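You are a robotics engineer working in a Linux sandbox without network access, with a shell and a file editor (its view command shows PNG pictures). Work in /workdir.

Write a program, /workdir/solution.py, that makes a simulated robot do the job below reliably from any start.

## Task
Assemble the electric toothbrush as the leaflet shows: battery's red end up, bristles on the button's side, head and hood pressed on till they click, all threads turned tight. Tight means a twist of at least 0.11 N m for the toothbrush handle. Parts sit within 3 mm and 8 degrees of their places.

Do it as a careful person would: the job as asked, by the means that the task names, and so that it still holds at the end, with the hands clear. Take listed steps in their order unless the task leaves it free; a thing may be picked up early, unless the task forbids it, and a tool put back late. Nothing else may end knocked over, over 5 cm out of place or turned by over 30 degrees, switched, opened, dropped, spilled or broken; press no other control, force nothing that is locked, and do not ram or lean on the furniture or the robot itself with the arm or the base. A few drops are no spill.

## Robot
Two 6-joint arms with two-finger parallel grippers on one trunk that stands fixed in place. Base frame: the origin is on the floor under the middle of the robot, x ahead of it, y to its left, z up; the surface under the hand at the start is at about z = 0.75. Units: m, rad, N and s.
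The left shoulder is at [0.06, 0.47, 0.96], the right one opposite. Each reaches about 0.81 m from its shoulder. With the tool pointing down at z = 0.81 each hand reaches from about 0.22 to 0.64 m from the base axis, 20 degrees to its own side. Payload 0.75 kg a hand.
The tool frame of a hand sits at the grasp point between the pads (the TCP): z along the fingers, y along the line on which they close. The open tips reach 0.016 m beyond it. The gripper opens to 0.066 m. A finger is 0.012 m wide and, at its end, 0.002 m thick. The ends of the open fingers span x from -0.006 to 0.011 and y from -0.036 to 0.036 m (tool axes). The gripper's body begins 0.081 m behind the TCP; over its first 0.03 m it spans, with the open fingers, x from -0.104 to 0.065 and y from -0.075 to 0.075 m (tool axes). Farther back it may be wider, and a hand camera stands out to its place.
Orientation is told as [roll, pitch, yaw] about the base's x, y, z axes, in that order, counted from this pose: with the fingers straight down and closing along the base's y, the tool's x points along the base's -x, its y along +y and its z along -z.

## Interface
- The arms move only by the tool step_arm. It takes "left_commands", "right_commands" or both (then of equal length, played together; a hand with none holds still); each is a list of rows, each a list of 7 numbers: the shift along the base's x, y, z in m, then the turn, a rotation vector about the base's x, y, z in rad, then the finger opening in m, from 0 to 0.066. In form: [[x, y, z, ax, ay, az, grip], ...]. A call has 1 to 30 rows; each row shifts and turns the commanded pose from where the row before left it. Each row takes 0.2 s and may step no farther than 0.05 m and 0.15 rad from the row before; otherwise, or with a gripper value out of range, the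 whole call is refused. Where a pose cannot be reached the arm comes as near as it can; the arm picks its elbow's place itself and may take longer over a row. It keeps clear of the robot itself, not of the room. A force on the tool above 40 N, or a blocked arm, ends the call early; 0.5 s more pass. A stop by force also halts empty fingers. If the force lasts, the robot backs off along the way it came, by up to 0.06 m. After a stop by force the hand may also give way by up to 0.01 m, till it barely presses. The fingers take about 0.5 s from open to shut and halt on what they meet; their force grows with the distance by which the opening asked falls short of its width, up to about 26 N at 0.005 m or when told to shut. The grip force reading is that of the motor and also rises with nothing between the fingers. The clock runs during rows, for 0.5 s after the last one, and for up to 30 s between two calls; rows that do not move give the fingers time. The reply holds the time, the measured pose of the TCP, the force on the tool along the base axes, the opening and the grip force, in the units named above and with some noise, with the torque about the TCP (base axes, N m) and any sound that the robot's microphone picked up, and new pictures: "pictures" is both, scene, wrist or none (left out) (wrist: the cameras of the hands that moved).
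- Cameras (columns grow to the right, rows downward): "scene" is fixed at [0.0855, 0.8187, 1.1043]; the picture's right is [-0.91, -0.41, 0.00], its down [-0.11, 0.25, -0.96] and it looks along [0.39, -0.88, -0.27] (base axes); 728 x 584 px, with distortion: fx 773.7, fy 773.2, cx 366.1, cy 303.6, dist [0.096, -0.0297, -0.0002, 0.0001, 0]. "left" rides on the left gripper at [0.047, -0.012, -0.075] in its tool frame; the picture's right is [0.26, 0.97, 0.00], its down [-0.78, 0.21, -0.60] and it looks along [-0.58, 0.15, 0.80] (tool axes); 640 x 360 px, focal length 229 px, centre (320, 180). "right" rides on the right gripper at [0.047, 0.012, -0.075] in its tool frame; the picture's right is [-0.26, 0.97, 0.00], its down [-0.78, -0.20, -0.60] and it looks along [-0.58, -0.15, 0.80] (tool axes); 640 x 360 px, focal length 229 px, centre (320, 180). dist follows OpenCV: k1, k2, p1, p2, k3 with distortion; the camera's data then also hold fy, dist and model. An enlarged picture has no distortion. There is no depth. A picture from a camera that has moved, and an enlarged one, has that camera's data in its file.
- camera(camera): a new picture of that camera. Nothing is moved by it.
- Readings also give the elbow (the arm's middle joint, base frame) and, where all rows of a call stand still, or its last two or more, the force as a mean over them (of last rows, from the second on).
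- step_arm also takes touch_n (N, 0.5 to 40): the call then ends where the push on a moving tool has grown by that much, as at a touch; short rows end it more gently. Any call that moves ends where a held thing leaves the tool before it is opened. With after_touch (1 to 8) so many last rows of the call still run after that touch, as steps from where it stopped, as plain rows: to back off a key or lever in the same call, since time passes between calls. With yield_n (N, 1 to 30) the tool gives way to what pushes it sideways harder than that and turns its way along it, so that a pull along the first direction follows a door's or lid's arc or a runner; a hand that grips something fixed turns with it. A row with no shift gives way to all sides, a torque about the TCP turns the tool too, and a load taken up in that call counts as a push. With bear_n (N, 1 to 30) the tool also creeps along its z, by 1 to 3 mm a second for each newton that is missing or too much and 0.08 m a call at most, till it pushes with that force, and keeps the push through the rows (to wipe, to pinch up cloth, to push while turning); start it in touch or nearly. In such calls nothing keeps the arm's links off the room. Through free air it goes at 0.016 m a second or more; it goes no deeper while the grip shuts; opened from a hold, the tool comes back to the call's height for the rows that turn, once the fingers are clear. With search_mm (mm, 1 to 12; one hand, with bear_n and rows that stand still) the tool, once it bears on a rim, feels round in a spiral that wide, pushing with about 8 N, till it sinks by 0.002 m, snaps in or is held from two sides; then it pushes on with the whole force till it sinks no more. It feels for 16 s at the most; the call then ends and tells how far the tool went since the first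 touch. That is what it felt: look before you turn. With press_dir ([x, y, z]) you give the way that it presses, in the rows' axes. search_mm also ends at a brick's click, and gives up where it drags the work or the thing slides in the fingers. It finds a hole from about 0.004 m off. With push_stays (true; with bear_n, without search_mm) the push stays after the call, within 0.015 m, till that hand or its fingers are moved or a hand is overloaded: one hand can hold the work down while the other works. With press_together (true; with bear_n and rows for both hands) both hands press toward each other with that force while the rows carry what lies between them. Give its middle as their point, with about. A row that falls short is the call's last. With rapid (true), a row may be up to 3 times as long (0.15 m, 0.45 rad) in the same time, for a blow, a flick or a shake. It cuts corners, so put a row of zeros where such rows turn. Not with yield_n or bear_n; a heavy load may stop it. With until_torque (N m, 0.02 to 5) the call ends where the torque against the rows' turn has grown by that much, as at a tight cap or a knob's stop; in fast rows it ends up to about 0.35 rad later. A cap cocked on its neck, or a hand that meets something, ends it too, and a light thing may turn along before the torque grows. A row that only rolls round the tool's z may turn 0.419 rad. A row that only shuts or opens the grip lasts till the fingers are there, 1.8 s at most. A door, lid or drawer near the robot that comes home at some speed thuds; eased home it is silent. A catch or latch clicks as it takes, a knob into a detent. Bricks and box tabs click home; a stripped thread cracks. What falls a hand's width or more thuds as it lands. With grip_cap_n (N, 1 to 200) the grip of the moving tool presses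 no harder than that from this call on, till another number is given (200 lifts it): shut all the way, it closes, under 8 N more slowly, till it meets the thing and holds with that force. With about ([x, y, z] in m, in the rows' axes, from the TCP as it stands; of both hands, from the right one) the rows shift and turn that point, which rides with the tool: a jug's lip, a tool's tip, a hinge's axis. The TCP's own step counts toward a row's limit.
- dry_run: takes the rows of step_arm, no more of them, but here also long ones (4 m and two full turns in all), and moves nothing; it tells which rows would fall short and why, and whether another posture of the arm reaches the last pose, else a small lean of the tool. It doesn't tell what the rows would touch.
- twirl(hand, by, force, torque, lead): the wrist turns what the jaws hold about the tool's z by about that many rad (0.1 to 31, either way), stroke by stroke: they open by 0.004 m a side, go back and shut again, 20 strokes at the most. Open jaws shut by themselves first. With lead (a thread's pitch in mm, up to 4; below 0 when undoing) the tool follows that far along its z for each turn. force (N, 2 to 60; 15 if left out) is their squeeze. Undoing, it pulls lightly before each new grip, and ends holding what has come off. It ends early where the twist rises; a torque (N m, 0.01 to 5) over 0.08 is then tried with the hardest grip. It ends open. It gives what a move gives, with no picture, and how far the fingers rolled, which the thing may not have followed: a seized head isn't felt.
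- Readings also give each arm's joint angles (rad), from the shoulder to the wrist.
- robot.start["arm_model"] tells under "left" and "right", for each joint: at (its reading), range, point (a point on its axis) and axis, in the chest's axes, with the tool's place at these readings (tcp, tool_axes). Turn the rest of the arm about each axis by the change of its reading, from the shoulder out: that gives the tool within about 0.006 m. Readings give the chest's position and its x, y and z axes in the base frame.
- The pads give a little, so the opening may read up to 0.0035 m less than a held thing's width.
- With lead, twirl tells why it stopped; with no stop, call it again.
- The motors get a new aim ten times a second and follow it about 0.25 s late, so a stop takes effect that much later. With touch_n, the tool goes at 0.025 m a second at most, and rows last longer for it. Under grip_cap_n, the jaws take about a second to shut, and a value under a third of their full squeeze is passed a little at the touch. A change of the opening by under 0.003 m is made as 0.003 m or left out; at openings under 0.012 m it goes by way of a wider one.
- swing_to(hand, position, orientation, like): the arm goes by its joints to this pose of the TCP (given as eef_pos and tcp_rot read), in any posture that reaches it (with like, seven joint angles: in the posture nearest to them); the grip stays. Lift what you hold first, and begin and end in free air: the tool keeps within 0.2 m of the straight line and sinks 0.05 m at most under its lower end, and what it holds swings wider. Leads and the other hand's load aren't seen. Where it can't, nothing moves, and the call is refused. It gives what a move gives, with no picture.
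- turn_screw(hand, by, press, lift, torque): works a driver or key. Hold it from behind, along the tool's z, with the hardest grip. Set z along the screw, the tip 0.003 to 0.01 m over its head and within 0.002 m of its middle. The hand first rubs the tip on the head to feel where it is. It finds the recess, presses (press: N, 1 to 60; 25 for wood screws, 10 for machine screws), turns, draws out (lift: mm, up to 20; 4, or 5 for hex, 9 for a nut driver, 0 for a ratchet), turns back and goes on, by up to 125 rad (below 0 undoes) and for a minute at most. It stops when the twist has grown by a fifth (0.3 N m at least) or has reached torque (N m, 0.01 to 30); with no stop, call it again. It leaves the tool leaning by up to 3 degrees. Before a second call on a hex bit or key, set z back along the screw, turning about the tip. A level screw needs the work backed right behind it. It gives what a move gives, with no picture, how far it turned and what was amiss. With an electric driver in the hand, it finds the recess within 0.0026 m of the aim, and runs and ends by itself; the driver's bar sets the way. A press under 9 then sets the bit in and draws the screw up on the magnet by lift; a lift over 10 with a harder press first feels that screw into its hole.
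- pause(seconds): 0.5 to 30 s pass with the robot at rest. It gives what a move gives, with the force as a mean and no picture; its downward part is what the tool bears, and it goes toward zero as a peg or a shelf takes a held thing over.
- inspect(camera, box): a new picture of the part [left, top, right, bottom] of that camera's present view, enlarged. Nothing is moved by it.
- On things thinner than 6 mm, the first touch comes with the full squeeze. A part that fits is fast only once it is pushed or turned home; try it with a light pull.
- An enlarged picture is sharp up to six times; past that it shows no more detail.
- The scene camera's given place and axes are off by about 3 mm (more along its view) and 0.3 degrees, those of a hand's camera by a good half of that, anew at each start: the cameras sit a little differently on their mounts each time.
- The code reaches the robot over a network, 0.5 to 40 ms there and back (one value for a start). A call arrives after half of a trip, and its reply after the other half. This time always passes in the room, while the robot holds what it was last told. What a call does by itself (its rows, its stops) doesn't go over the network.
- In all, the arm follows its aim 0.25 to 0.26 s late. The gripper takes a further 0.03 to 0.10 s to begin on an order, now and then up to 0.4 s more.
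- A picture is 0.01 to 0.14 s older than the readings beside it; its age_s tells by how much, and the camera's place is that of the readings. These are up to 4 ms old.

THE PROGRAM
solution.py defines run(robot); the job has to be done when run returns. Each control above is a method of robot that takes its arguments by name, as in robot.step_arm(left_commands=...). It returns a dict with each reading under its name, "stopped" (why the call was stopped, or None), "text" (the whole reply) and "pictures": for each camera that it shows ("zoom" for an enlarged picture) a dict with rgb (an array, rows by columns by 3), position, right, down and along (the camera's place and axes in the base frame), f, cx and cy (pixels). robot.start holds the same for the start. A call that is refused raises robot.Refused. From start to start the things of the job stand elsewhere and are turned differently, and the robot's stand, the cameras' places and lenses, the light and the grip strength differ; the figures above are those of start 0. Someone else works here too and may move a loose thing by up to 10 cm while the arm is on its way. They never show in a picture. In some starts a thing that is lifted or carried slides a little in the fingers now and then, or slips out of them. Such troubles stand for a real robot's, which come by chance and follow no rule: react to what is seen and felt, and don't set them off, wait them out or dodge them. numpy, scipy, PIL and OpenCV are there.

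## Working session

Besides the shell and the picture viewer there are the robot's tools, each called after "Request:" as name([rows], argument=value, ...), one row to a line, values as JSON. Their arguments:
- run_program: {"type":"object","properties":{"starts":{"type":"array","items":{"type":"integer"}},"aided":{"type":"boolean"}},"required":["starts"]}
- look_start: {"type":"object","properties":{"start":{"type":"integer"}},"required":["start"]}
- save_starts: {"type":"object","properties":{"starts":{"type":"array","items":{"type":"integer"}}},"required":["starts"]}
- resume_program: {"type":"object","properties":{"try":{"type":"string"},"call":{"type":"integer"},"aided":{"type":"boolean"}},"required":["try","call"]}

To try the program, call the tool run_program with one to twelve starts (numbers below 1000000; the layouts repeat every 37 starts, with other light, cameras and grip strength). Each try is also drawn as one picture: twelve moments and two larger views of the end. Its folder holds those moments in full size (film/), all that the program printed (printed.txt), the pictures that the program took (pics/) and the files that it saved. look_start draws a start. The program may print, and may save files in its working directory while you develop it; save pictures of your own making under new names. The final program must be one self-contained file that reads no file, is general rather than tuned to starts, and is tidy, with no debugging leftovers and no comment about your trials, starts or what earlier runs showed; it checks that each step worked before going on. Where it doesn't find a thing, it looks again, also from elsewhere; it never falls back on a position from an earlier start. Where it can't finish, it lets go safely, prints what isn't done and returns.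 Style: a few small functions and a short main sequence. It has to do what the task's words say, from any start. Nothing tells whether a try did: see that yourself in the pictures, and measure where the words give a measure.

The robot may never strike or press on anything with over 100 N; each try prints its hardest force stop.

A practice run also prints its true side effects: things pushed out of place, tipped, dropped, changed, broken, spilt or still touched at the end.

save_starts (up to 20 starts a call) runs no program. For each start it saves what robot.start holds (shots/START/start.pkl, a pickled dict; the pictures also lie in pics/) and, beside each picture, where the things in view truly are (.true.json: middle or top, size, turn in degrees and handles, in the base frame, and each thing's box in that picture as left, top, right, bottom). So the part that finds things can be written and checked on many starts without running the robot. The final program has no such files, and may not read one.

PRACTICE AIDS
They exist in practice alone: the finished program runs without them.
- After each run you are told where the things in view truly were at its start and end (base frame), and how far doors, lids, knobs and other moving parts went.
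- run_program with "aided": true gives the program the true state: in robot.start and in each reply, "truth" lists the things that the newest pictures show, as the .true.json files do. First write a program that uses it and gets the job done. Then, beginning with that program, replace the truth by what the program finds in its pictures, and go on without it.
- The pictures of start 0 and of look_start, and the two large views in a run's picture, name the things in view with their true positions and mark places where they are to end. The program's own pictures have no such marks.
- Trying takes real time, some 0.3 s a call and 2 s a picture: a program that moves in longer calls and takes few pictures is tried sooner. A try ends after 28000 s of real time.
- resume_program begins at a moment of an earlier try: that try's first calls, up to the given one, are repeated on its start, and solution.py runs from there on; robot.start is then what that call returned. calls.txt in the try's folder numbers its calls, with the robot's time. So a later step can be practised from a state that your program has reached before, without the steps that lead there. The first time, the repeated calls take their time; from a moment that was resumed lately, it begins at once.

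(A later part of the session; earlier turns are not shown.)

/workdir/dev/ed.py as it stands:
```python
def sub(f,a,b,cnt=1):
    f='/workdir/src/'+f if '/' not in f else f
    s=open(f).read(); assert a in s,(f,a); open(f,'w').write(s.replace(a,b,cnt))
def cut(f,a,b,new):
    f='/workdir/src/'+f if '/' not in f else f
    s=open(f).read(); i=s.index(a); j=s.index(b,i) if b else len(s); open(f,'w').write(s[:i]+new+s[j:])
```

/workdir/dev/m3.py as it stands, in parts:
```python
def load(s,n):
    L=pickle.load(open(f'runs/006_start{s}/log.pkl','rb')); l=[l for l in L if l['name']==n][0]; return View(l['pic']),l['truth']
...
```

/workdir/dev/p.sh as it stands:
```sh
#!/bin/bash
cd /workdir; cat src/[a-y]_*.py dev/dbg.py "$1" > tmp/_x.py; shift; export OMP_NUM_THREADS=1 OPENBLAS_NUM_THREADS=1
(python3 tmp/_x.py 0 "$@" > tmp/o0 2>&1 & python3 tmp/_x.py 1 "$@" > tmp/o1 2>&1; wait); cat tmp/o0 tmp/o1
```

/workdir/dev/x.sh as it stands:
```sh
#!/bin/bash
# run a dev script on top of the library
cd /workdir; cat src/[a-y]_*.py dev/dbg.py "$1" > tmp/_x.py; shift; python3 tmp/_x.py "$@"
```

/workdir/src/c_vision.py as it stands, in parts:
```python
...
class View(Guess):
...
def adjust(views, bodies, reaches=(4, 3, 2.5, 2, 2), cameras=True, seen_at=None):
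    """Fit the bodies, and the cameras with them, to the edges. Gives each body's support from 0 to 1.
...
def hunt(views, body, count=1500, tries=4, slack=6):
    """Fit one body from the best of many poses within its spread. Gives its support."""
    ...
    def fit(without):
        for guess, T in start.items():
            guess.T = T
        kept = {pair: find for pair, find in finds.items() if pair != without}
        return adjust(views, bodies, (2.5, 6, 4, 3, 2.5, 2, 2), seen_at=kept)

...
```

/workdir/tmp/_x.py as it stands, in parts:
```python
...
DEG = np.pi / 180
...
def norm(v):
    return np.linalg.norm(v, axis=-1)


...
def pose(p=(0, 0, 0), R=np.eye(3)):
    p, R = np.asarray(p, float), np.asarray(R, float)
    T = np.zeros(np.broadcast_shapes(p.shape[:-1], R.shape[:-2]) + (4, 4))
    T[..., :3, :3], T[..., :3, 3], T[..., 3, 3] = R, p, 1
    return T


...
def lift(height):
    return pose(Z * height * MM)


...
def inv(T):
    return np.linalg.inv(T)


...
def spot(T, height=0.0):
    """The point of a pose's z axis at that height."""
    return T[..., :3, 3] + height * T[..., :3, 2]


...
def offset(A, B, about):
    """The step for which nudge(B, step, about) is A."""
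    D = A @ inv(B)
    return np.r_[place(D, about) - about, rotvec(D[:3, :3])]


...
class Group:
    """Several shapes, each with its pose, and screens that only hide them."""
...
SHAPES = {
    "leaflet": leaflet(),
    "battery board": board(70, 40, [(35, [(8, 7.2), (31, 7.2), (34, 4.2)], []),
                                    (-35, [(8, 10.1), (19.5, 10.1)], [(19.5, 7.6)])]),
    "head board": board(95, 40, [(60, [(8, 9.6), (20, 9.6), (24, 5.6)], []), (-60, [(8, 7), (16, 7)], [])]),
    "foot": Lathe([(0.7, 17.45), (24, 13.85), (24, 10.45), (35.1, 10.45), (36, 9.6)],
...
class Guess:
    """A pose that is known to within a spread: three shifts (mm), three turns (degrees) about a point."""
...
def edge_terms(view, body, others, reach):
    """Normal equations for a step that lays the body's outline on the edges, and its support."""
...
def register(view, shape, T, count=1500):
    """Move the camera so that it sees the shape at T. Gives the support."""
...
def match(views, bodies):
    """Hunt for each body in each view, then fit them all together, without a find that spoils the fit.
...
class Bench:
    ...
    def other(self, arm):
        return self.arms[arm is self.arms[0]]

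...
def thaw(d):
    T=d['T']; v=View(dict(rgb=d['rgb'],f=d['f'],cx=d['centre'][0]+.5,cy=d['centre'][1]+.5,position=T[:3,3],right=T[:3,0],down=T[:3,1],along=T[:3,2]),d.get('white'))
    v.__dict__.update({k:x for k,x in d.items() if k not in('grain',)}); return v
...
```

View /workdir/tmp/a.png

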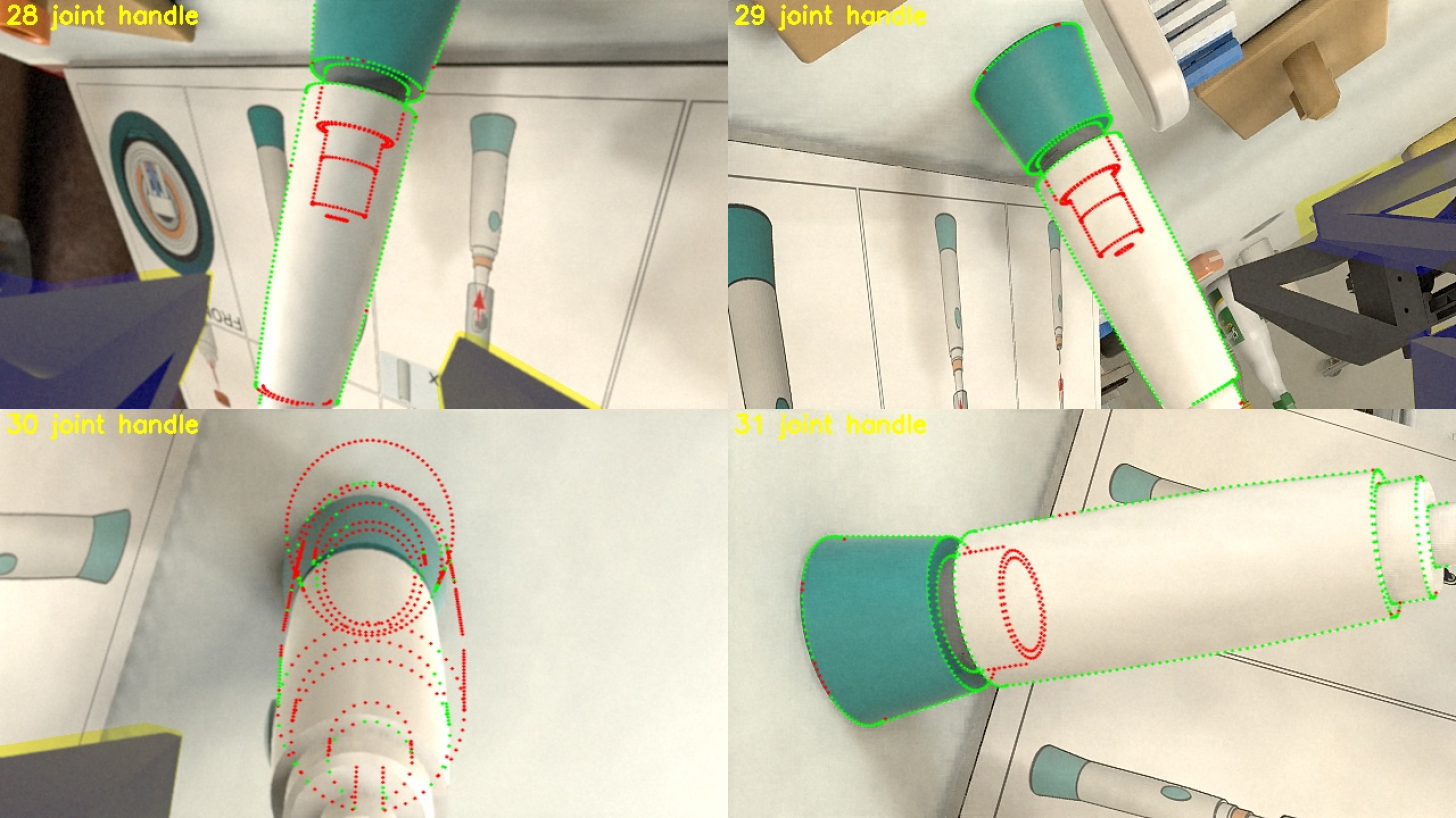

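```bash
cd /workdir && cat src/c_vision.py; sed -n 1,147p src/b_shapes.py | grep -v "^$"
```

```text
# ------------------------------------------------------------------- vision

class Guess:
    """A pose that is known to within a spread: three shifts (mm), three turns (degrees) about a point."""

    def __init__(self, T, about, spread, shape=None, axes=np.eye(3)):
        self.shape = shape
        self.expect(T, about, spread, axes)

    def expect(self, T, about, spread, axes=np.eye(3)):
        self.T = self.expected = T
        self.about = np.array(about)
        self.root = np.kron(np.eye(2), axes) * spread * np.repeat([MM, DEG], 3)

    def draw(self, count):
        return nudge(self.T, RNG.normal(size=(count, 6)) @ self.root.T * np.linspace(0, 1.6, count)[:, None] ** 0.3,
                     self.about)


class View(Guess):
    """One picture with its camera, and the edges that it shows."""

    def __init__(self, picture, white=None):
        self.rgb, self.f = picture["rgb"], picture["f"]
        self.centre = np.array([picture["cx"], picture["cy"]]) - 0.5
        if "dist" in picture:
            K = np.array([[self.f, 0, self.centre[0]], [0, self.f, self.centre[1]], [0, 0, 1]])
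            self.rgb = cv2.undistort(self.rgb, K, np.array(picture["dist"], float))
        u, _, v = np.linalg.svd(np.array([picture[k] for k in ("right", "down", "along")]).T)
        super().__init__(pose(picture["position"], u @ v), picture["position"], (3, 3, 3, 0.3, 0.3, 0.3))
        self.size = np.array(self.rgb.shape[1::-1])
        self.free = np.ones(self.rgb.shape[:2], np.uint8)
        self.white = white or max(float(np.percentile(self.rgb, 90)), 30)
        light = np.sqrt(self.rgb.astype(np.float32) / self.white + 0.03)
        r, g, b = np.moveaxis(light, 2, 0)
        self.tone = cv2.GaussianBlur(np.dstack([(r + g + b) / 3, 1.3 * (r - g), g - b]), (0, 0), 0.8)
        slope = np.abs(np.diff(cv2.blur(self.tone, (1, 5)), axis=1))
        self.grain = max(float(np.median(norm(slope))) * 2.5, 0.002)
        self.maps = {}

    def depth(self, points):
        return (points - self.T[:3, 3]) @ self.T[:3, 2]

    def project(self, points):
        q = (points - self.T[:3, 3]) @ self.T[:3, :3]
        return self.f * q[..., :2] / np.maximum(q[..., 2:], 1e-3) + self.centre

    def ray(self, uv):
        q = (np.asarray(uv, float) - self.centre) / self.f
        return np.concatenate([q, np.ones(q.shape[:-1] + (1,))], -1) @ self.T[:3, :3].T

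    def pixels(self, uv):
        """Column, row and whether the picture shows that place."""
        u, v = np.moveaxis(np.clip(np.rint(uv), 0, self.size - 1).astype(int), -1, 0)
        return u, v, (np.minimum(u, v) > 3) & (u < self.size[0] - 4) & (v < self.size[1] - 4) & (self.free[v, u] > 0)

    def cover(self, points):
        """Disregard what the hull of these points covers."""
        if self.depth(points).min() > 3 * MM:
            hull = cv2.convexHull(self.project(points).astype(np.int32))
            cv2.fillConvexPoly(self.free, hull, 0)
            cv2.polylines(self.free, [hull], True, 0, 7)

    def edge_maps(self, slack):
        """For 12 directions, how clear an edge lies within slack pixels."""
        if slack not in self.maps:
            tone = cv2.GaussianBlur(self.tone, (0, 0), 0.8)
            gx, gy = cv2.Sobel(tone, -1, 1, 0, scale=1 / 8), cv2.Sobel(tone, -1, 0, 1, scale=1 / 8)
            xx, xy, yy = (gx * gx).sum(2), (gx * gy).sum(2), (gy * gy).sum(2)
            maps = []
            for c, s, _ in heading(np.arange(12) * np.pi / 12).astype(np.float32):
                square = np.maximum(xx * c * c + 2 * xy * c * s + yy * s * s, 0)
                crosswise, lengthwise = np.sqrt(square), np.sqrt(np.maximum(xx + yy - square, 0))
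                m = np.maximum(crosswise - 1.5 * lengthwise - 0.3 * self.grain, 0) / (crosswise + self.grain)
                m = cv2.dilate(cv2.blur(m * self.free, (3, 3)), np.ones((slack + 1 | 1,) * 2, np.uint8))
                maps.append(cv2.GaussianBlur(m, (0, 0), slack / 2.5))
            self.maps[slack] = np.array(maps, np.float16)
        return self.maps[slack]

    def nearest_edges(self, uv, normal, reach):
        """Distance along each normal to the likeliest edge, and how clear that is."""
        s = np.arange(-np.ceil(reach) - 1, np.ceil(reach) + 1.1, 0.5)
        profile = 0
        for side in (-3, -1.5, 0, 1.5, 3):
            at = uv[:, None] + normal[:, None] * s[:, None] + (side * normal[:, ::-1] * (1, -1))[:, None]
            profile = profile + cv2.remap(self.tone, at.astype(np.float32), None, cv2.INTER_CUBIC,
                                          borderMode=cv2.BORDER_REPLICATE) / 5
        slope, s = norm(profile[:, 2:] - profile[:, :-2]), s[2:-2]
        before, here, after = slope[:, :-2], slope[:, 1:-1], slope[:, 2:]
        clear = np.maximum(here - 0.6 * self.grain, 0) / (here + self.grain)
        clear *= (here >= before) & (here > after)
        k = np.arange(len(uv)), (clear * np.exp(-1.5 * (s / reach) ** 2)).argmax(1)
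        fine = 0.25 * (before[k] - after[k]) / np.minimum(before[k] - 2 * here[k] + after[k], -1e-9)
        return s[k[1]] + np.clip(fine, -0.5, 0.5), clear[k]


def trace(view, shape, poses, coarse=1, alike=False):
    """The outline at each pose: points, pixels, their normals, and which of them the view shows."""
    eye = place(inv(poses[:1] if alike else poses), view.T[:3, 3])
    points, tangents, seen = shape.outline(eye, coarse)
    if len(eye) == 1:
        seen = seen & ~shape.hides(points, eye)
    points, tangents = place(poses, points), tangents @ np.swapaxes(poses[:, :3, :3], 1, 2)
    uv = view.project(points)
    normal = unit(view.project(points + 1e-4 * tangents) - uv)[..., ::-1] * (1, -1)
    return points, uv, normal, seen & view.pixels(uv)[2]


def rate(views, shape, poses, slack, alike=False):
    """A rough edge score for many poses at once."""
    scores = []
    for batch in np.array_split(poses, len(poses) // 1000 + 1):
        total = count = 0
        for view in views:
            _, uv, normal, seen = trace(view, shape, batch, 4, alike)
            u, v, _ = view.pixels(uv)
            direction = np.rint(bearing(normal) * 12 / np.pi).astype(int) % 12
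            total = total + (view.edge_maps(slack)[direction, v, u] * seen).sum(1, float)
            count = count + seen.sum(1)
        scores.append(total / (count + 8))
    return np.concatenate(scores)


def edge_terms(view, body, others, reach):
    """Normal equations for a step that lays the body's outline on the edges, and its support."""
    points, uv, normal, seen = (a[0] for a in trace(view, body.shape, body.T[None]))
    for other in others:
        seen &= ~other.shape.hides(place(inv(other.T), points[None]), place(inv(other.T), view.T[None, :3, 3]))[0]
    if seen.sum() < 5:
        return np.zeros((6, 6)), np.zeros(6), (0, 0)
    points, uv, normal = points[seen], uv[seen], normal[seen]
    miss, clear = view.nearest_edges(uv, normal, reach)
    weight = clear * np.clip(1 - (miss / reach) ** 2, 0, 1) ** 2
    push = np.c_[normal * view.f, -((uv - view.centre) * normal).sum(1)] @ view.T[:3, :3].T
    push /= view.depth(points)[:, None]
    J = np.c_[push, np.cross(points - body.about, push)]
    A = J.T * weight / reach ** 2
    return A @ J, A @ miss, (weight.sum(), seen.sum())


def adjust(views, bodies, reaches=(4, 3, 2.5, 2, 2), cameras=True, seen_at=None):
    """Fit the bodies, and the cameras with them, to the edges. Gives each body's support from 0 to 1.
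    With seen_at, the first round takes the edges at which each view alone shows each body, where it does."""
    guesses = list(bodies) + list(views) * cameras
    for reach in reaches:
        H, g = np.zeros((len(guesses), 6, len(guesses), 6)), np.zeros((len(guesses), 6))
        tally = np.zeros((len(bodies), len(views), 2))
        for i, guess in enumerate(guesses):
            H[i, :, i] = inv(guess.root @ guess.root.T)
            g[i] = H[i, :, i] @ offset(guess.expected, guess.T, guess.about)
        for i, body in enumerate(bodies):
            others = [b for b in bodies if b is not body and norm((b.about - body.about)[:2]) < 0.15]
            for k, view in enumerate(views):
                there = body if seen_at is None else seen_at.get((body, view))
                if there is None:
                    continue
                A, b, tally[i, k] = edge_terms(view, there, others, reach)
                b = b + A @ offset(there.T, body.T, body.about)
                lever = np.eye(6)
                lever[:3, 3:] = np.cross(np.eye(3), body.about - view.about).T
                links = [(i, np.eye(6)), (len(bodies) + k, -lever)][:1 + cameras]
                for m, P in links:
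                    g[m] += P.T @ b
                    for n, Q in links:
                        H[m, :, n] += P.T @ A @ Q
        steps = np.linalg.solve(H.reshape(g.size, g.size), g.ravel()).reshape(-1, 6)
        for i, guess in enumerate(guesses):
            guess.T, guess.certainty = nudge(guess.T, steps[i], guess.about), H[i, :, i]
        seen_at = None
    return tally[..., 0].sum(1) / (tally[..., 1].sum(1) + 25)


def hunt(views, body, count=1500, tries=4, slack=6):
    """Fit one body from the best of many poses within its spread. Gives its support."""
    poses = body.draw(count)
    results = []
    for body.T in poses[np.argsort(-rate(views, body.shape, poses, slack, alike=True))[:tries]]:
        support, = adjust(views, [body], (1.5 * slack, slack, 4, 3, 2.5, 2, 2), cameras=False)
        results.append((support, body.T))
    support, body.T = max(results, key=lambda result: result[0])
    return support


def register(view, shape, T, count=1500):
    """Move the camera so that it sees the shape at T. Gives the support."""
    body = Guess(T, view.about, 1, shape)
    body.root = view.root
    support = hunt([view], body, count)
    view.T = T @ inv(body.T) @ view.T
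    return support


def match(views, bodies):
    """Hunt for each body in each view, then fit them all together, without a find that spoils the fit.
    Gives the supports."""
    finds, start = {}, {guess: guess.T for guess in bodies + views}
    for body, view in itertools.product(bodies, views):
        screens = [(b.shape, inv(body.T) @ b.T) for b in bodies if b is not body]
        alone = Guess(body.T, body.about, 1, Group([(body.shape, pose())], screens=screens))
        carried = np.eye(6)
        carried[:3, 3:] = np.cross(np.eye(3), body.about - view.about).T
        both = np.hstack([body.root, carried @ view.root])
        alone.root = np.linalg.cholesky(both @ both.T)
        if hunt([view], alone, 2000, 4, 7) > 0.25:
            finds[body, view], alone.shape = alone, body.shape

    def fit(without):
        for guess, T in start.items():
            guess.T = T
        kept = {pair: find for pair, find in finds.items() if pair != without}
        return adjust(views, bodies, (2.5, 6, 4, 3, 2.5, 2, 2), seen_at=kept)

    return fit(max([None, *finds][:1 + len(finds) * (len(finds) > 1)],
                   key=lambda without: fit(without).sum() + 0.02 * (without is None)))
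# ----------------------------------------------- shapes (given in millimetres)
# Each gives its outline as seen from an eye, tells what it hides, and lists its
# solids: pose, half sizes, and the radius by which they are rounded about z.
class Lathe:
    """A turned solid round z, with its profile and visible rims as (height, radius)."""
    def __init__(self, profile, rims, gap):
        self.profile, self.rims, self.gap = np.array(profile) * MM, np.array(rims) * MM, gap * MM
        self.walls = [(*a, *b) for a, b in zip(self.profile, self.profile[1:]) if b[0] - a[0] > 2.5 * MM]
        self.solids = [(pose(Z * (z0 + z1) / 2), Z * (z1 - z0 + MM) / 2, max(r0, r1))
                       for z0, r0, z1, r1 in self.walls]
        self.height, self.radius = self.profile.max(0)
    def outline(self, eye, coarse):
        rho, phi = norm(eye[:, :2]), bearing(eye)
        parts = []
        for z0, r0, z1, r1 in self.walls:
            k = (r0 + (r1 - r0) / (z1 - z0) * (eye[:, 2] - z0)) / (rho + 1e-9)
            t = midpoints((z1 - z0) / (self.gap * coarse) + 1)[:, None]
            for side in (1, -1):
                out = heading(phi + side * np.arccos(np.clip(k, -1, 1)))[:, None]
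                run = out * (r1 - r0) + Z * (z1 - z0)
                parts.append((out * r0 + Z * z0 + t * run, unit(run) + 0 * t,
                              np.repeat(np.abs(k)[:, None] < 1, len(t), 1)))
        for z, r in self.rims:
            out = heading(phi[:, None] + 2 * np.pi * midpoints(max(8, 2 * np.pi * r / (self.gap * coarse))))
            parts.append((out * r + Z * z, np.cross(Z, out), np.ones(out.shape[:2], bool)))
        return joined(parts)
    def wall(self, z):
        return np.interp(z, *self.profile.T, left=0, right=0)
    def hides(self, points, eye):
        d = eye[:, None] - points
        hidden = norm(points[..., :2]) < 0.97 * np.minimum(*(self.wall(points[..., 2] + dz * MM) for dz in (-0.3, 0.3)))
        for z, r in self.profile:
            t = (z - points[..., 2]) / (d[..., 2] + 1e-12)
            miss = np.hypot(points[..., 0] + t * d[..., 0], points[..., 1] + t * d[..., 1])
            hidden |= (t > 1e-5) & (t < 1) & (miss < r - 0.1 * MM)
        t = -(points[..., :2] * d[..., :2]).sum(-1) / ((d[..., :2] ** 2).sum(-1) + 1e-12)
        nearest = points + np.clip(t, 0, 1)[..., None] * d
        return hidden | (t > 1e-4) & (norm(nearest[..., :2]) < 0.97 * self.wall(nearest[..., 2]))
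class Lines:
    """Straight edges (from, to, the side from which they are seen) on an optional box."""
    def __init__(self, edges, gap, box=None):
        self.points, self.tangents, self.sides = np.moveaxis(np.array(
            [((a + t * (b - a)) * MM, unit(b - a), side) for a, b, side in np.array(edges, float)
             for t in midpoints(norm(b - a) / gap + 1)]), 1, 0)
        self.solids = [(pose(np.array(box[0]) * MM, spin(X, box[2])), np.array(box[1]) * MM, 0)] if box else []
    def outline(self, eye, coarse):
        points = self.points[::coarse] + 0 * eye[:, None]
        return points, 0 * points + self.tangents[::coarse], ((eye[:, None] - points) * self.sides[::coarse]).sum(-1) >= 0
    def hides(self, points, eye):
        return np.zeros(points.shape[:2], bool)
class Group:
    """Several shapes, each with its pose, and screens that only hide them."""
    def __init__(self, members, height=0, radius=0, screens=()):
        self.members, self.height, self.radius, self.screens = members, height * MM, radius * MM, screens
        self.solids = [(T @ P, half, r) for shape, T in members for P, half, r in shape.solids]
    def outline(self, eye, coarse):
        parts = []
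        for shape, T in self.members:
            points, tangents, seen = shape.outline(place(inv(T), eye), coarse)
            parts.append((place(T, points), tangents @ T[:3, :3].T, seen))
        return joined(parts)
    def hides(self, points, eye):
        return np.any([shape.hides(place(inv(T), points), place(inv(T), eye))
                       for shape, T in (*self.members, *self.screens)], 0)
def midpoints(count):
    return (np.arange(int(count)) + 0.5) / int(count)
def joined(parts):
    return [np.concatenate(a, 1) for a in zip(*parts)]
def board(a, b, pegs):
    corners = [(a, b), (-a, b), (-a, -b), (a, -b)]
    edges = []
    for p, q in zip(corners, corners[1:] + corners[:1]):
        out = unit([p[0] + q[0], p[1] + q[1], 0])
        edges += [((*p, 7), (*q, 7), -out), ((*p, 0.5), (*q, 0.5), out)]
    plank = Lines(edges, 2.5, ((0, 0, 4), (a, b, 4), 0))
    return Group([(plank, pose())] + [(Lathe(profile, profile + rims, 2.5), pose(X * x * MM))
                                      for x, profile, rims in pegs], 8, a)
def leaflet():
    def on_face(x, up, behind=0):
        return np.array([x, -94.3, 2.7]) + spin(X, -30 * DEG) @ (0, behind, up)
    rows = [((-w, up), (w, up)) for w, up in ((210, 0), (200, 7), (200, 139), (200, 270.5), (210, 301.5))]
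    columns = [((x, 7), (x, 270.5)) for x in (-200.5, -100.5, 0, 100.5, 200.5)]
    sides = [((x, 0), (x, 301.5)) for x in (-210, 210)]
    edges = [(on_face(*a), on_face(*b), (0, -0.87, 0.5)) for a, b in rows + columns + sides]
    return Group([(Lines(edges, 8, (on_face(0, 150, 50), (211, 50, 153), -30 * DEG)), pose())], 265, 210)
def brush_head():
    """The bristles point along -y."""
    stem = Lathe([(0, 6.65), (9.5, 6.35), (30.5, 3.3), (42.8, 2.6)], [(0, 6.65)], 0.6)
    edges = [((0, -2.5, z), (0, -8.45, z), (0, 0, 0)) for z in (47.35, 62.65)]
    plate = np.array([(2.9, 0, 43.8), (4.8, 0, 48.6), (4.8, 0, 60.5), (4.2, 0, 62.7), (2.6, 0, 64.1), (0, 0, 64.5)])
    for side in (1, -1):
        for a, b in zip(plate * (side, 1, 1), plate[1:] * (side, 1, 1)):
            edges += [(a + Y * y, b + Y * y, unit(np.cross(Y * side, b - a)) + Y * np.sign(y)) for y in (-1, 2.4)]
    for x, count in ((-2.9, 5), (0, 7), (2.9, 5)):
        for z in 55 + 2.2 * (np.arange(count) - count // 2):
            tuft = 1.15 * heading(np.arange(9) * np.pi / 4)[:, [0, 2, 1]] + (x, -8.45, z)
            edges += [(a, b, (0.1 * x, -1, 0)) for a, b in zip(tuft, tuft[1:]) if abs(a[2] - b[2]) > 0.5]
    return Group([(stem, pose()), (Lines(edges, 0.6, ((0, -3, 54), (4.8, 5.5, 10.5), 0)), pose())], 64.5, 6.65)
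SHAPES = {
    "leaflet": leaflet(),
    "battery board": board(70, 40, [(35, [(8, 7.2), (31, 7.2), (34, 4.2)], []),
                                    (-35, [(8, 10.1), (19.5, 10.1)], [(19.5, 7.6)])]),
    "head board": board(95, 40, [(60, [(8, 9.6), (20, 9.6), (24, 5.6)], []), (-60, [(8, 7), (16, 7)], [])]),
    "foot": Lathe([(0.7, 17.45), (24, 13.85), (24, 10.45), (35.1, 10.45), (36, 9.6)],
                  [(0.7, 17.45), (24, 13.85), (24, 10.45), (36, 9.6), (36, 8.3)], 1.2),
    "battery": Lathe([(0.5, 7.1), (48, 7.1), (48.5, 6.5), (48.5, 2.75), (50, 2.75)],
                     [(0.5, 7.1), (37, 7.1), (48, 7.1), (50, 2.75)], 1),
    "handle": Lathe([(0, 13.85), (25, 13.9), (50, 13.55), (75, 12.05), (75, 9.85), (82, 9.85), (83, 8.9),
                     (83, 5), (89, 5), (90, 4), (90, 1.55), (107.5, 1.55)],
                    [(0, 13.85), (75, 12.05), (75, 9.85), (82, 9.85), (83, 5), (89, 5)], 1.4),
    "ring": Lathe([(0, 8.25), (7.8, 8.25)], [(0, 8.25), (7.8, 8.25), (7.8, 6.1)], 0.7),
    "head": brush_head(),
    "hood": Lathe([(0, 12), (82.4, 12), (84, 10.5)], [(0, 12), (82.4, 12), (84, 10.5)], 1.4),
}
OPEN_FINGERS = Lines([((a[0], side * a[1], a[2]), (b[0], side * b[1], b[2]), (0, 0, 0))
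                      for side in (1, -1) for a, b in (((8.84, 32.44, 14.58), (-0.6, 32.44, 14.5)),
                                                       ((-0.6, 32.44, 14.5), (-14.85, 36.32, -25.5)),
                                                       ((8.84, 34.86, 14.58), (12.61, 42.28, -3.42)))], 0.7)
```

```bash
cd /workdir && cat > dev/t14.py <<'EOF'
r=pickle.load(open(f'shots/152/start.pkl','rb')); print(r['right_eef_pos'],r['right_joint angles'],r['right_force'],r['right_elbow'])
for f in (2,7,12):
    d=pickle.load(open(f'runs/049_start152/keep_m{f}.pkl','rb')); a=d['arms'][1]; print(f,a['q'],a['reading'][:3,3],a['reading'][:3,2],a['aim'][:3,3])
EOF
bash dev/x.sh dev/t14.py; head -22 runs/049_start152/calls.txt | tr '\n' ';'; grep -h -B3 -A3 "left the tool" runs/042_start75/log.txt | cut -c1-200; grep -l thud runs/04*/log.txt;  python3 - <<'EOF'
import cv2,numpy as np,glob
fs=sorted(glob.glob('/workdir/runs/049_start152/pics/*scene.png'))[:4]+['/workdir/shots/152/pics/000_right.png']; print(fs)
ims=[cv2.resize(cv2.imread(f),(546,438),interpolation=cv2.INTER_AREA) for f in fs[:3]]+[cv2.resize(cv2.imread(fs[-1]),(1092,438)),cv2.resize(cv2.imread('/workdir/runs/046_start78/film/11_169s.png'),(546,438))]
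ims=[np.clip((i/max(np.percentile(i,98),20))**.6*255,0,255).astype('uint8') for i in ims]
cv2.imwrite('/workdir/tmp/a.png',np.vstack([np.hstack(ims[:3]),np.hstack(ims[3:])]))
EOF
```

```text
[0.2727, -0.7618, 1.0425] [-0.939, 0.012, 0.0, 1.616, -0.003, 1.522, -0.941] [-0.7, -0.5, -0.5] [0.0971, -0.5209, 1.2589]
2 [-0.836 -0.164  1.791 -0.005  1.47  -0.604] [ 0.273 -0.707  1.049] [ 0.027 -0.037 -0.999] [ 0.273 -0.707  1.049]
7 [-0.813 -0.215  1.625 -0.031  1.682 -0.41 ] [ 0.262 -0.693  1.114] [ 0.012 -0.058 -0.998] [ 0.262 -0.693  1.114]
12 [-0.815 -0.209  1.391 -0.01   1.874 -0.358] [ 0.258 -0.683  1.181] [ 0.054 -0.069 -0.996] [ 0.258 -0.683  1.181]
1 1.9 s step_arm;2 1.9 s camera;3 2.7 s step_arm;4 3.4 s step_arm;5 7.0 s step_arm;6 8.1 s step_arm;7 8.2 s camera;8 8.9 s step_arm;9 9.7 s step_arm;10 13.4 s step_arm;11 14.8 s step_arm;12 14.8 s camera;13 15.6 s step_arm;14 16.3 s step_arm;15 19.9 s step_arm;16 24.0 s step_arm;17 24.0 s camera;18 28.1 s step_arm;19 29.8 s swing_to;20 29.9 s inspect;21 30.1 s camera;22 32.5 s swing_to;- grasp battery miss=[-0.68,-0.31,-0.28] turn=[-0.06,-0.66,-0.01]
- gap battery gap=12.9 force=30.4
   [battery_held @66 t=83 528MB]
   !67 step_arm {'stopped': 'stopped in row 10 (left hand): the held thing left the tool; the commanded pose is now the measured one', 'stopped in row 10 (left hand)': 'the held thing left the tool; t
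   MISHAP @67 Mishap('the left arm stopped: stopped in row 10 (left hand): the held thing left the tool; the commanded pose is now the measured one') fetch:1813 rise:1465 glide:730 follow:716 _act2:20
   TRUTH mishap foot[377,65,768]y-92t0 battery[383,347,757]y177t90 ring[322,-68,770]y-72t0 handle[421,268,769]y-79t84 head[340,-125,790]y-72t0 hood[378,-111,770]y88t90
   [m68 @68 t=83 528MB]
- landmark leaflet 0.53 at=[560.4,85.5,750.7]
runs/042_start82/log.txt
['/workdir/runs/049_start152/pics/000_scene.png', '/workdir/runs/049_start152/pics/002_scene.png', '/workdir/runs/049_start152/pics/008_scene.png', '/workdir/runs/049_start152/pics/014_scene.png', '/workdir/shots/152/pics/000_right.png']
```

View /workdir/tmp/a.png

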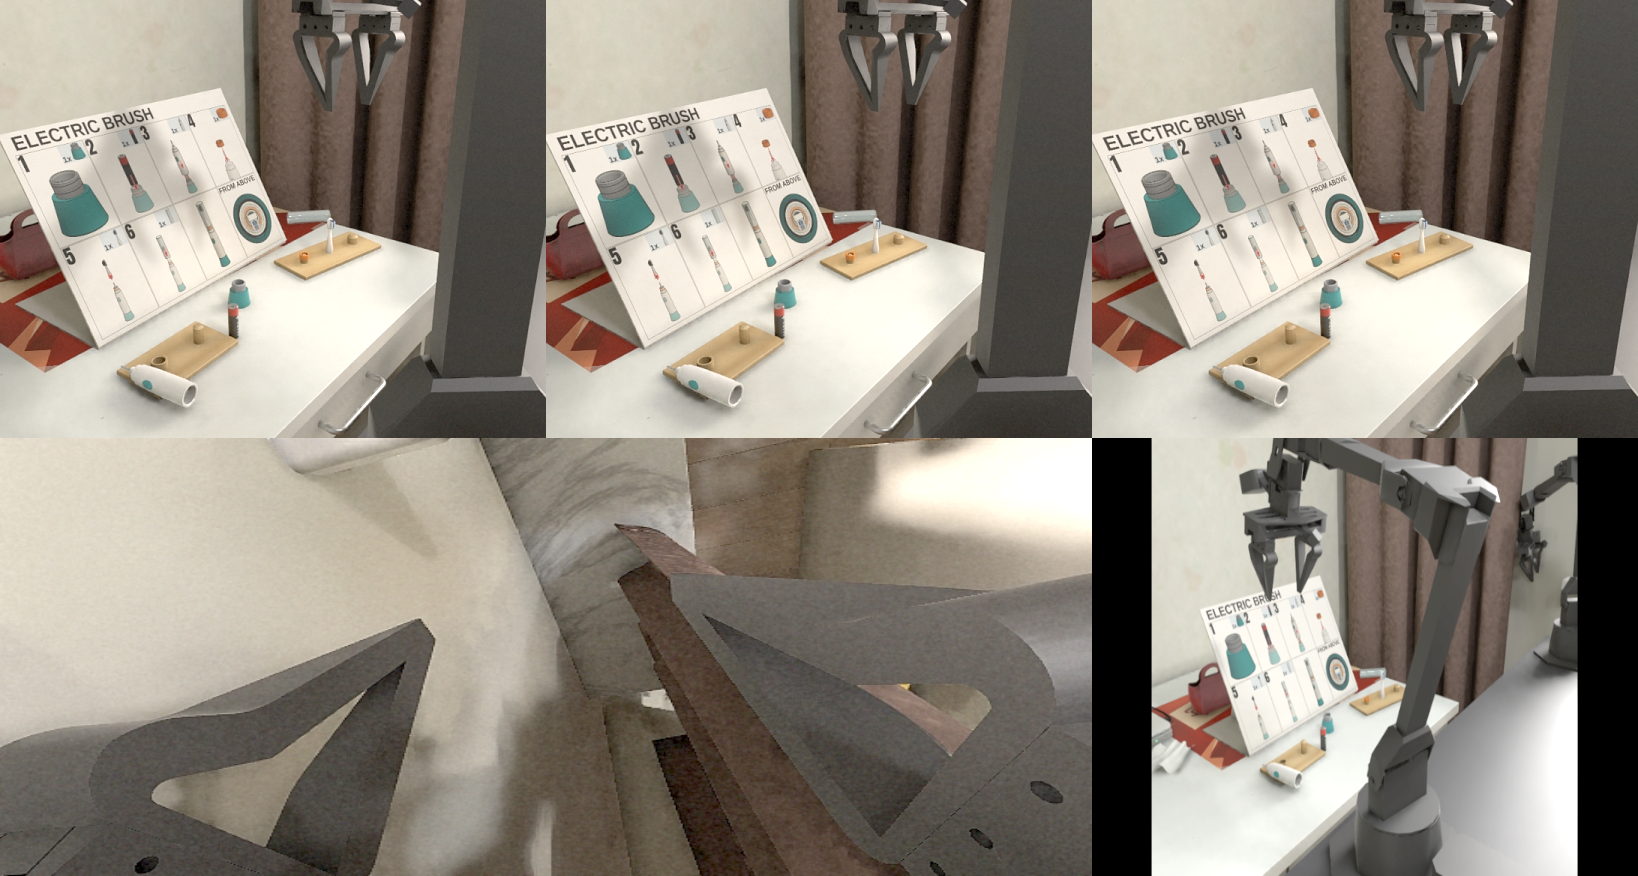

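```bash
cd /workdir && cat > dev/t15.py <<'EOF'
run=glob.glob('runs/'+sys.argv[1]+'*')[0]; n=int(sys.argv[2])
(a,Ta),(b,Tb)=(pickle.load(open(f'{run}/v{k:03d}.pkl','rb')) for k in (n,n+1))
for trial in range(4):
    V=[thaw(a),thaw(b)]
    for v in V: v.T=v.expected
    if trial==0: print('sigma',np.sqrt(np.diag(V[0].root@V[0].root.T))*np.repeat([1e3,1/DEG],3))
    part=Guess(Ta[0][1],spot(Ta[0][1]),(1.5,1.5,3,1,1,4),SHAPES['handle']); base=Guess(Ta[1][1],spot(Ta[1][1]),(2,2,.3,.1,.1,.1),Group([(SHAPES['foot'],pose())],36,17.45))
    if trial>=2:
        G=Group([(part.shape,part.T),(base.shape,base.T)]); root=V[0].root; V[0].root=root*(trial-1); print('reg',register(V[0],G,pose(),3000)); V[0].root=root
    s=match(V,[part,base]); print(s,[offset(v.T,v.expected,v.about)*np.repeat([1e3,1/DEG],3) for v in V],[[ (lambda t:round(t[0]/(t[1]+1),2))(edge_terms(v,x,[y],2)[2]) for x,y in((part,base),(base,part))] for v in V])
EOF
bash dev/x.sh dev/t15.py 049_start117 30
```

```text
sigma [1.285 1.298 1.353 0.311 0.319 0.269]
[0.42  0.523] [array([ 1.362, -4.047, -0.291, -0.535, -0.087,  0.023]), array([ 2.158,  2.661,  0.268,  0.042, -0.472,  0.02 ])] [[np.float64(0.28), np.float64(0.19)], [np.float64(0.6), np.float64(0.8)]]
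[0.356 0.654] [array([ 0.963, -3.228, -0.371, -0.966, -0.306,  0.002]), array([ 2.162,  2.204, -0.05 ,  0.233, -0.41 , -0.038])] [[np.float64(0.14), np.float64(0.55)], [np.float64(0.61), np.float64(0.8)]]
reg 0.14205019892786003
[0.589 0.666] [array([ 2.593, -5.911, -1.947, -0.219,  0.327,  0.016]), array([ 1.997,  3.366,  0.044, -0.065, -0.63 ,  0.165])] [[np.float64(0.66), np.float64(0.6)], [np.float64(0.59), np.float64(0.79)]]
reg 0.38863223526372165
[0.59  0.665] [array([ 2.595, -5.915, -1.946, -0.218,  0.328,  0.017]), array([ 1.998,  3.367,  0.044, -0.065, -0.629,  0.165])] [[np.float64(0.66), np.float64(0.6)], [np.float64(0.58), np.float64(0.79)]]
```

```bash
cd /workdir && cat > tmp/ed51.py <<'EOF'
from ed import *
cut('c_vision.py','def match(views, bodies):','    def fit(without):','''def hunt_alone(view, body, others):
    """Find a body in one view as if the camera's pose were sure, looking farther afield if need be; or None."""
    shape = Group([(body.shape, pose())], screens=[(other.shape, inv(body.T) @ other.T) for other in others])
    carried = np.eye(6)
    carried[:3, 3:] = np.cross(np.eye(3), body.about - view.about).T
    both = np.hstack([body.root, carried @ view.root])
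    needed, found = 0.25, None
    for widening in (1, 2.5):
        alone = Guess(body.T, body.about, 1, shape)
        alone.root = widening * np.linalg.cholesky(both @ both.T)
        support = hunt([view], alone, int(2000 * widening), 4, 7) if needed < 0.55 else 0
        if support > needed:
            needed, found, alone.shape = support + 0.1, alone, body.shape
    return found


def match(views, bodies):
    """Hunt for each body in each view, then fit them all together, without a find that spoils the fit.
    Gives the supports."""
    start = {guess: guess.T for guess in bodies + views}
    finds = {(body, view): hunt_alone(view, body, set(bodies) - {body}) for body in bodies for view in views}
    finds = {pair: find for pair, find in finds.items() if find}

''')
sub('c_vision.py','''        seen_at = None
    return tally''','''        seen_at = None
    for view, (weight, count) in zip(views, tally.sum(0)):
        view.support = weight / (count + 25)
    return tally''')
EOF
PYTHONPATH=dev python3 tmp/ed51.py; cat > dev/t16.py <<'EOF'
import re
ORDER=['foot','battery','handle','ring','head','hood']; SEAT=dict(foot=0,battery=6,handle=24,ring=107,head=115,hood=99)
def stack(name,screw):
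    ns=ORDER[:ORDER.index(name)]; 
    if name!='handle' or screw: ns=[n for n in ns if n!='battery']
    return Group([(SHAPES[n],lift(SEAT[n])) for n in ns])
jobs=[]
for pat in sys.argv[2:]:
  for run in sorted(glob.glob('runs/'+pat+'*')):
    screw=False; k=0
    for l in open(run+'/log.txt'):
        if 'putting the handle on' in l: screw=True
        m=re.match(r'(\d+) joint (\w+) (\[.*?\]) change',l)
        if m and not (m[2]=='handle' and (k:=k+1)>12): jobs.append((run,int(m[1])-1,m[2],screw,m[3]))
for run,n,name,screw,old in jobs[int(sys.argv[1])::2]:
    (a,Ta),(b,Tb)=(pickle.load(open(f'{run}/v{k:03d}.pkl','rb')) for k in (n,n+1))
    V=[thaw(a),thaw(b)]
    part=Guess(Ta[0][1],spot(Ta[0][1]),(1.5,1.5,2,1,2,3),SHAPES[name]); base=Guess(Ta[1][1],spot(Ta[1][1]),(2,2,.3,.1,.1,.1),stack(name,screw))
    part.T,base.T=Ta[0][0],Ta[1][0]; adjust(V,[part,base],(2,)); o=[v.support for v in V]; oT=inv(base.T)@part.T; oV=inv(base.T)@V[0].T
    for g in V+[part,base]: g.T=g.expected
    t0=time.time(); s=match(V,[part,base]); d=norm(spot(inv(base.T)@part.T)-spot(oT))*1e3; dv=norm(spot(inv(base.T)@V[0].T)-spot(oV))*1e3
    print(run[5:],n,name,old,np.round(s,2),'views',np.round(o,2),np.round([v.support for v in V],2),f'd={d:.1f} dv={dv:.1f} {time.time()-t0:.1f}s','<<<' if max(d,dv)>1 or min(v.support for v in V)<.33 else '')
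EOF
bash dev/p.sh dev/t16.py 049_start114 049_start117 049_start152 042_start49 040_start42 > tmp/o.txt; wc -l tmp/o.txt; grep "<<<" tmp/o.txt; awk '{print $NF}' tmp/o.txt | sort | uniq -c | tr '\n' ' '
```

```text
119 tmp/o.txt
049_start114 50 ring [0.51, 0.5] [0.53 0.34] views [0.56 0.45] [0.55 0.29] d=3.1 dv=1.4 1.3s <<<
049_start117 30 handle [0.32, 0.5] [0.59 0.67] views [0.09 0.65] [0.6  0.63] d=1.5 dv=10.1 1.6s <<<
049_start152 91 ring [0.42, 0.26] [0.59 0.5 ] views [0.29 0.34] [0.59 0.44] d=12.0 dv=11.3 1.9s <<<
040_start42 18 battery [0.34, 0.68] [0.41 0.69] views [0.56 0.67] [0.53 0.74] d=2.8 dv=0.1 1.1s <<<
049_start114 72 head [0.54, 0.62] [0.54 0.6 ] views [0.59 0.56] [0.58 0.56] d=0.4 dv=1.3 1.9s <<<
049_start152 45 handle [0.55, 0.67] [0.64 0.68] views [0.5  0.72] [0.62 0.7 ] d=0.2 dv=1.4 1.1s <<<
      3 0.9s       7 1.0s      18 1.1s       8 1.2s      16 1.3s      20 1.4s       5 1.5s       5 1.7s      12 1.8s      10 1.9s       2 2.0s       3 2.1s       1 2.2s       2 2.3s       1 2.6s       6 <<< 
```

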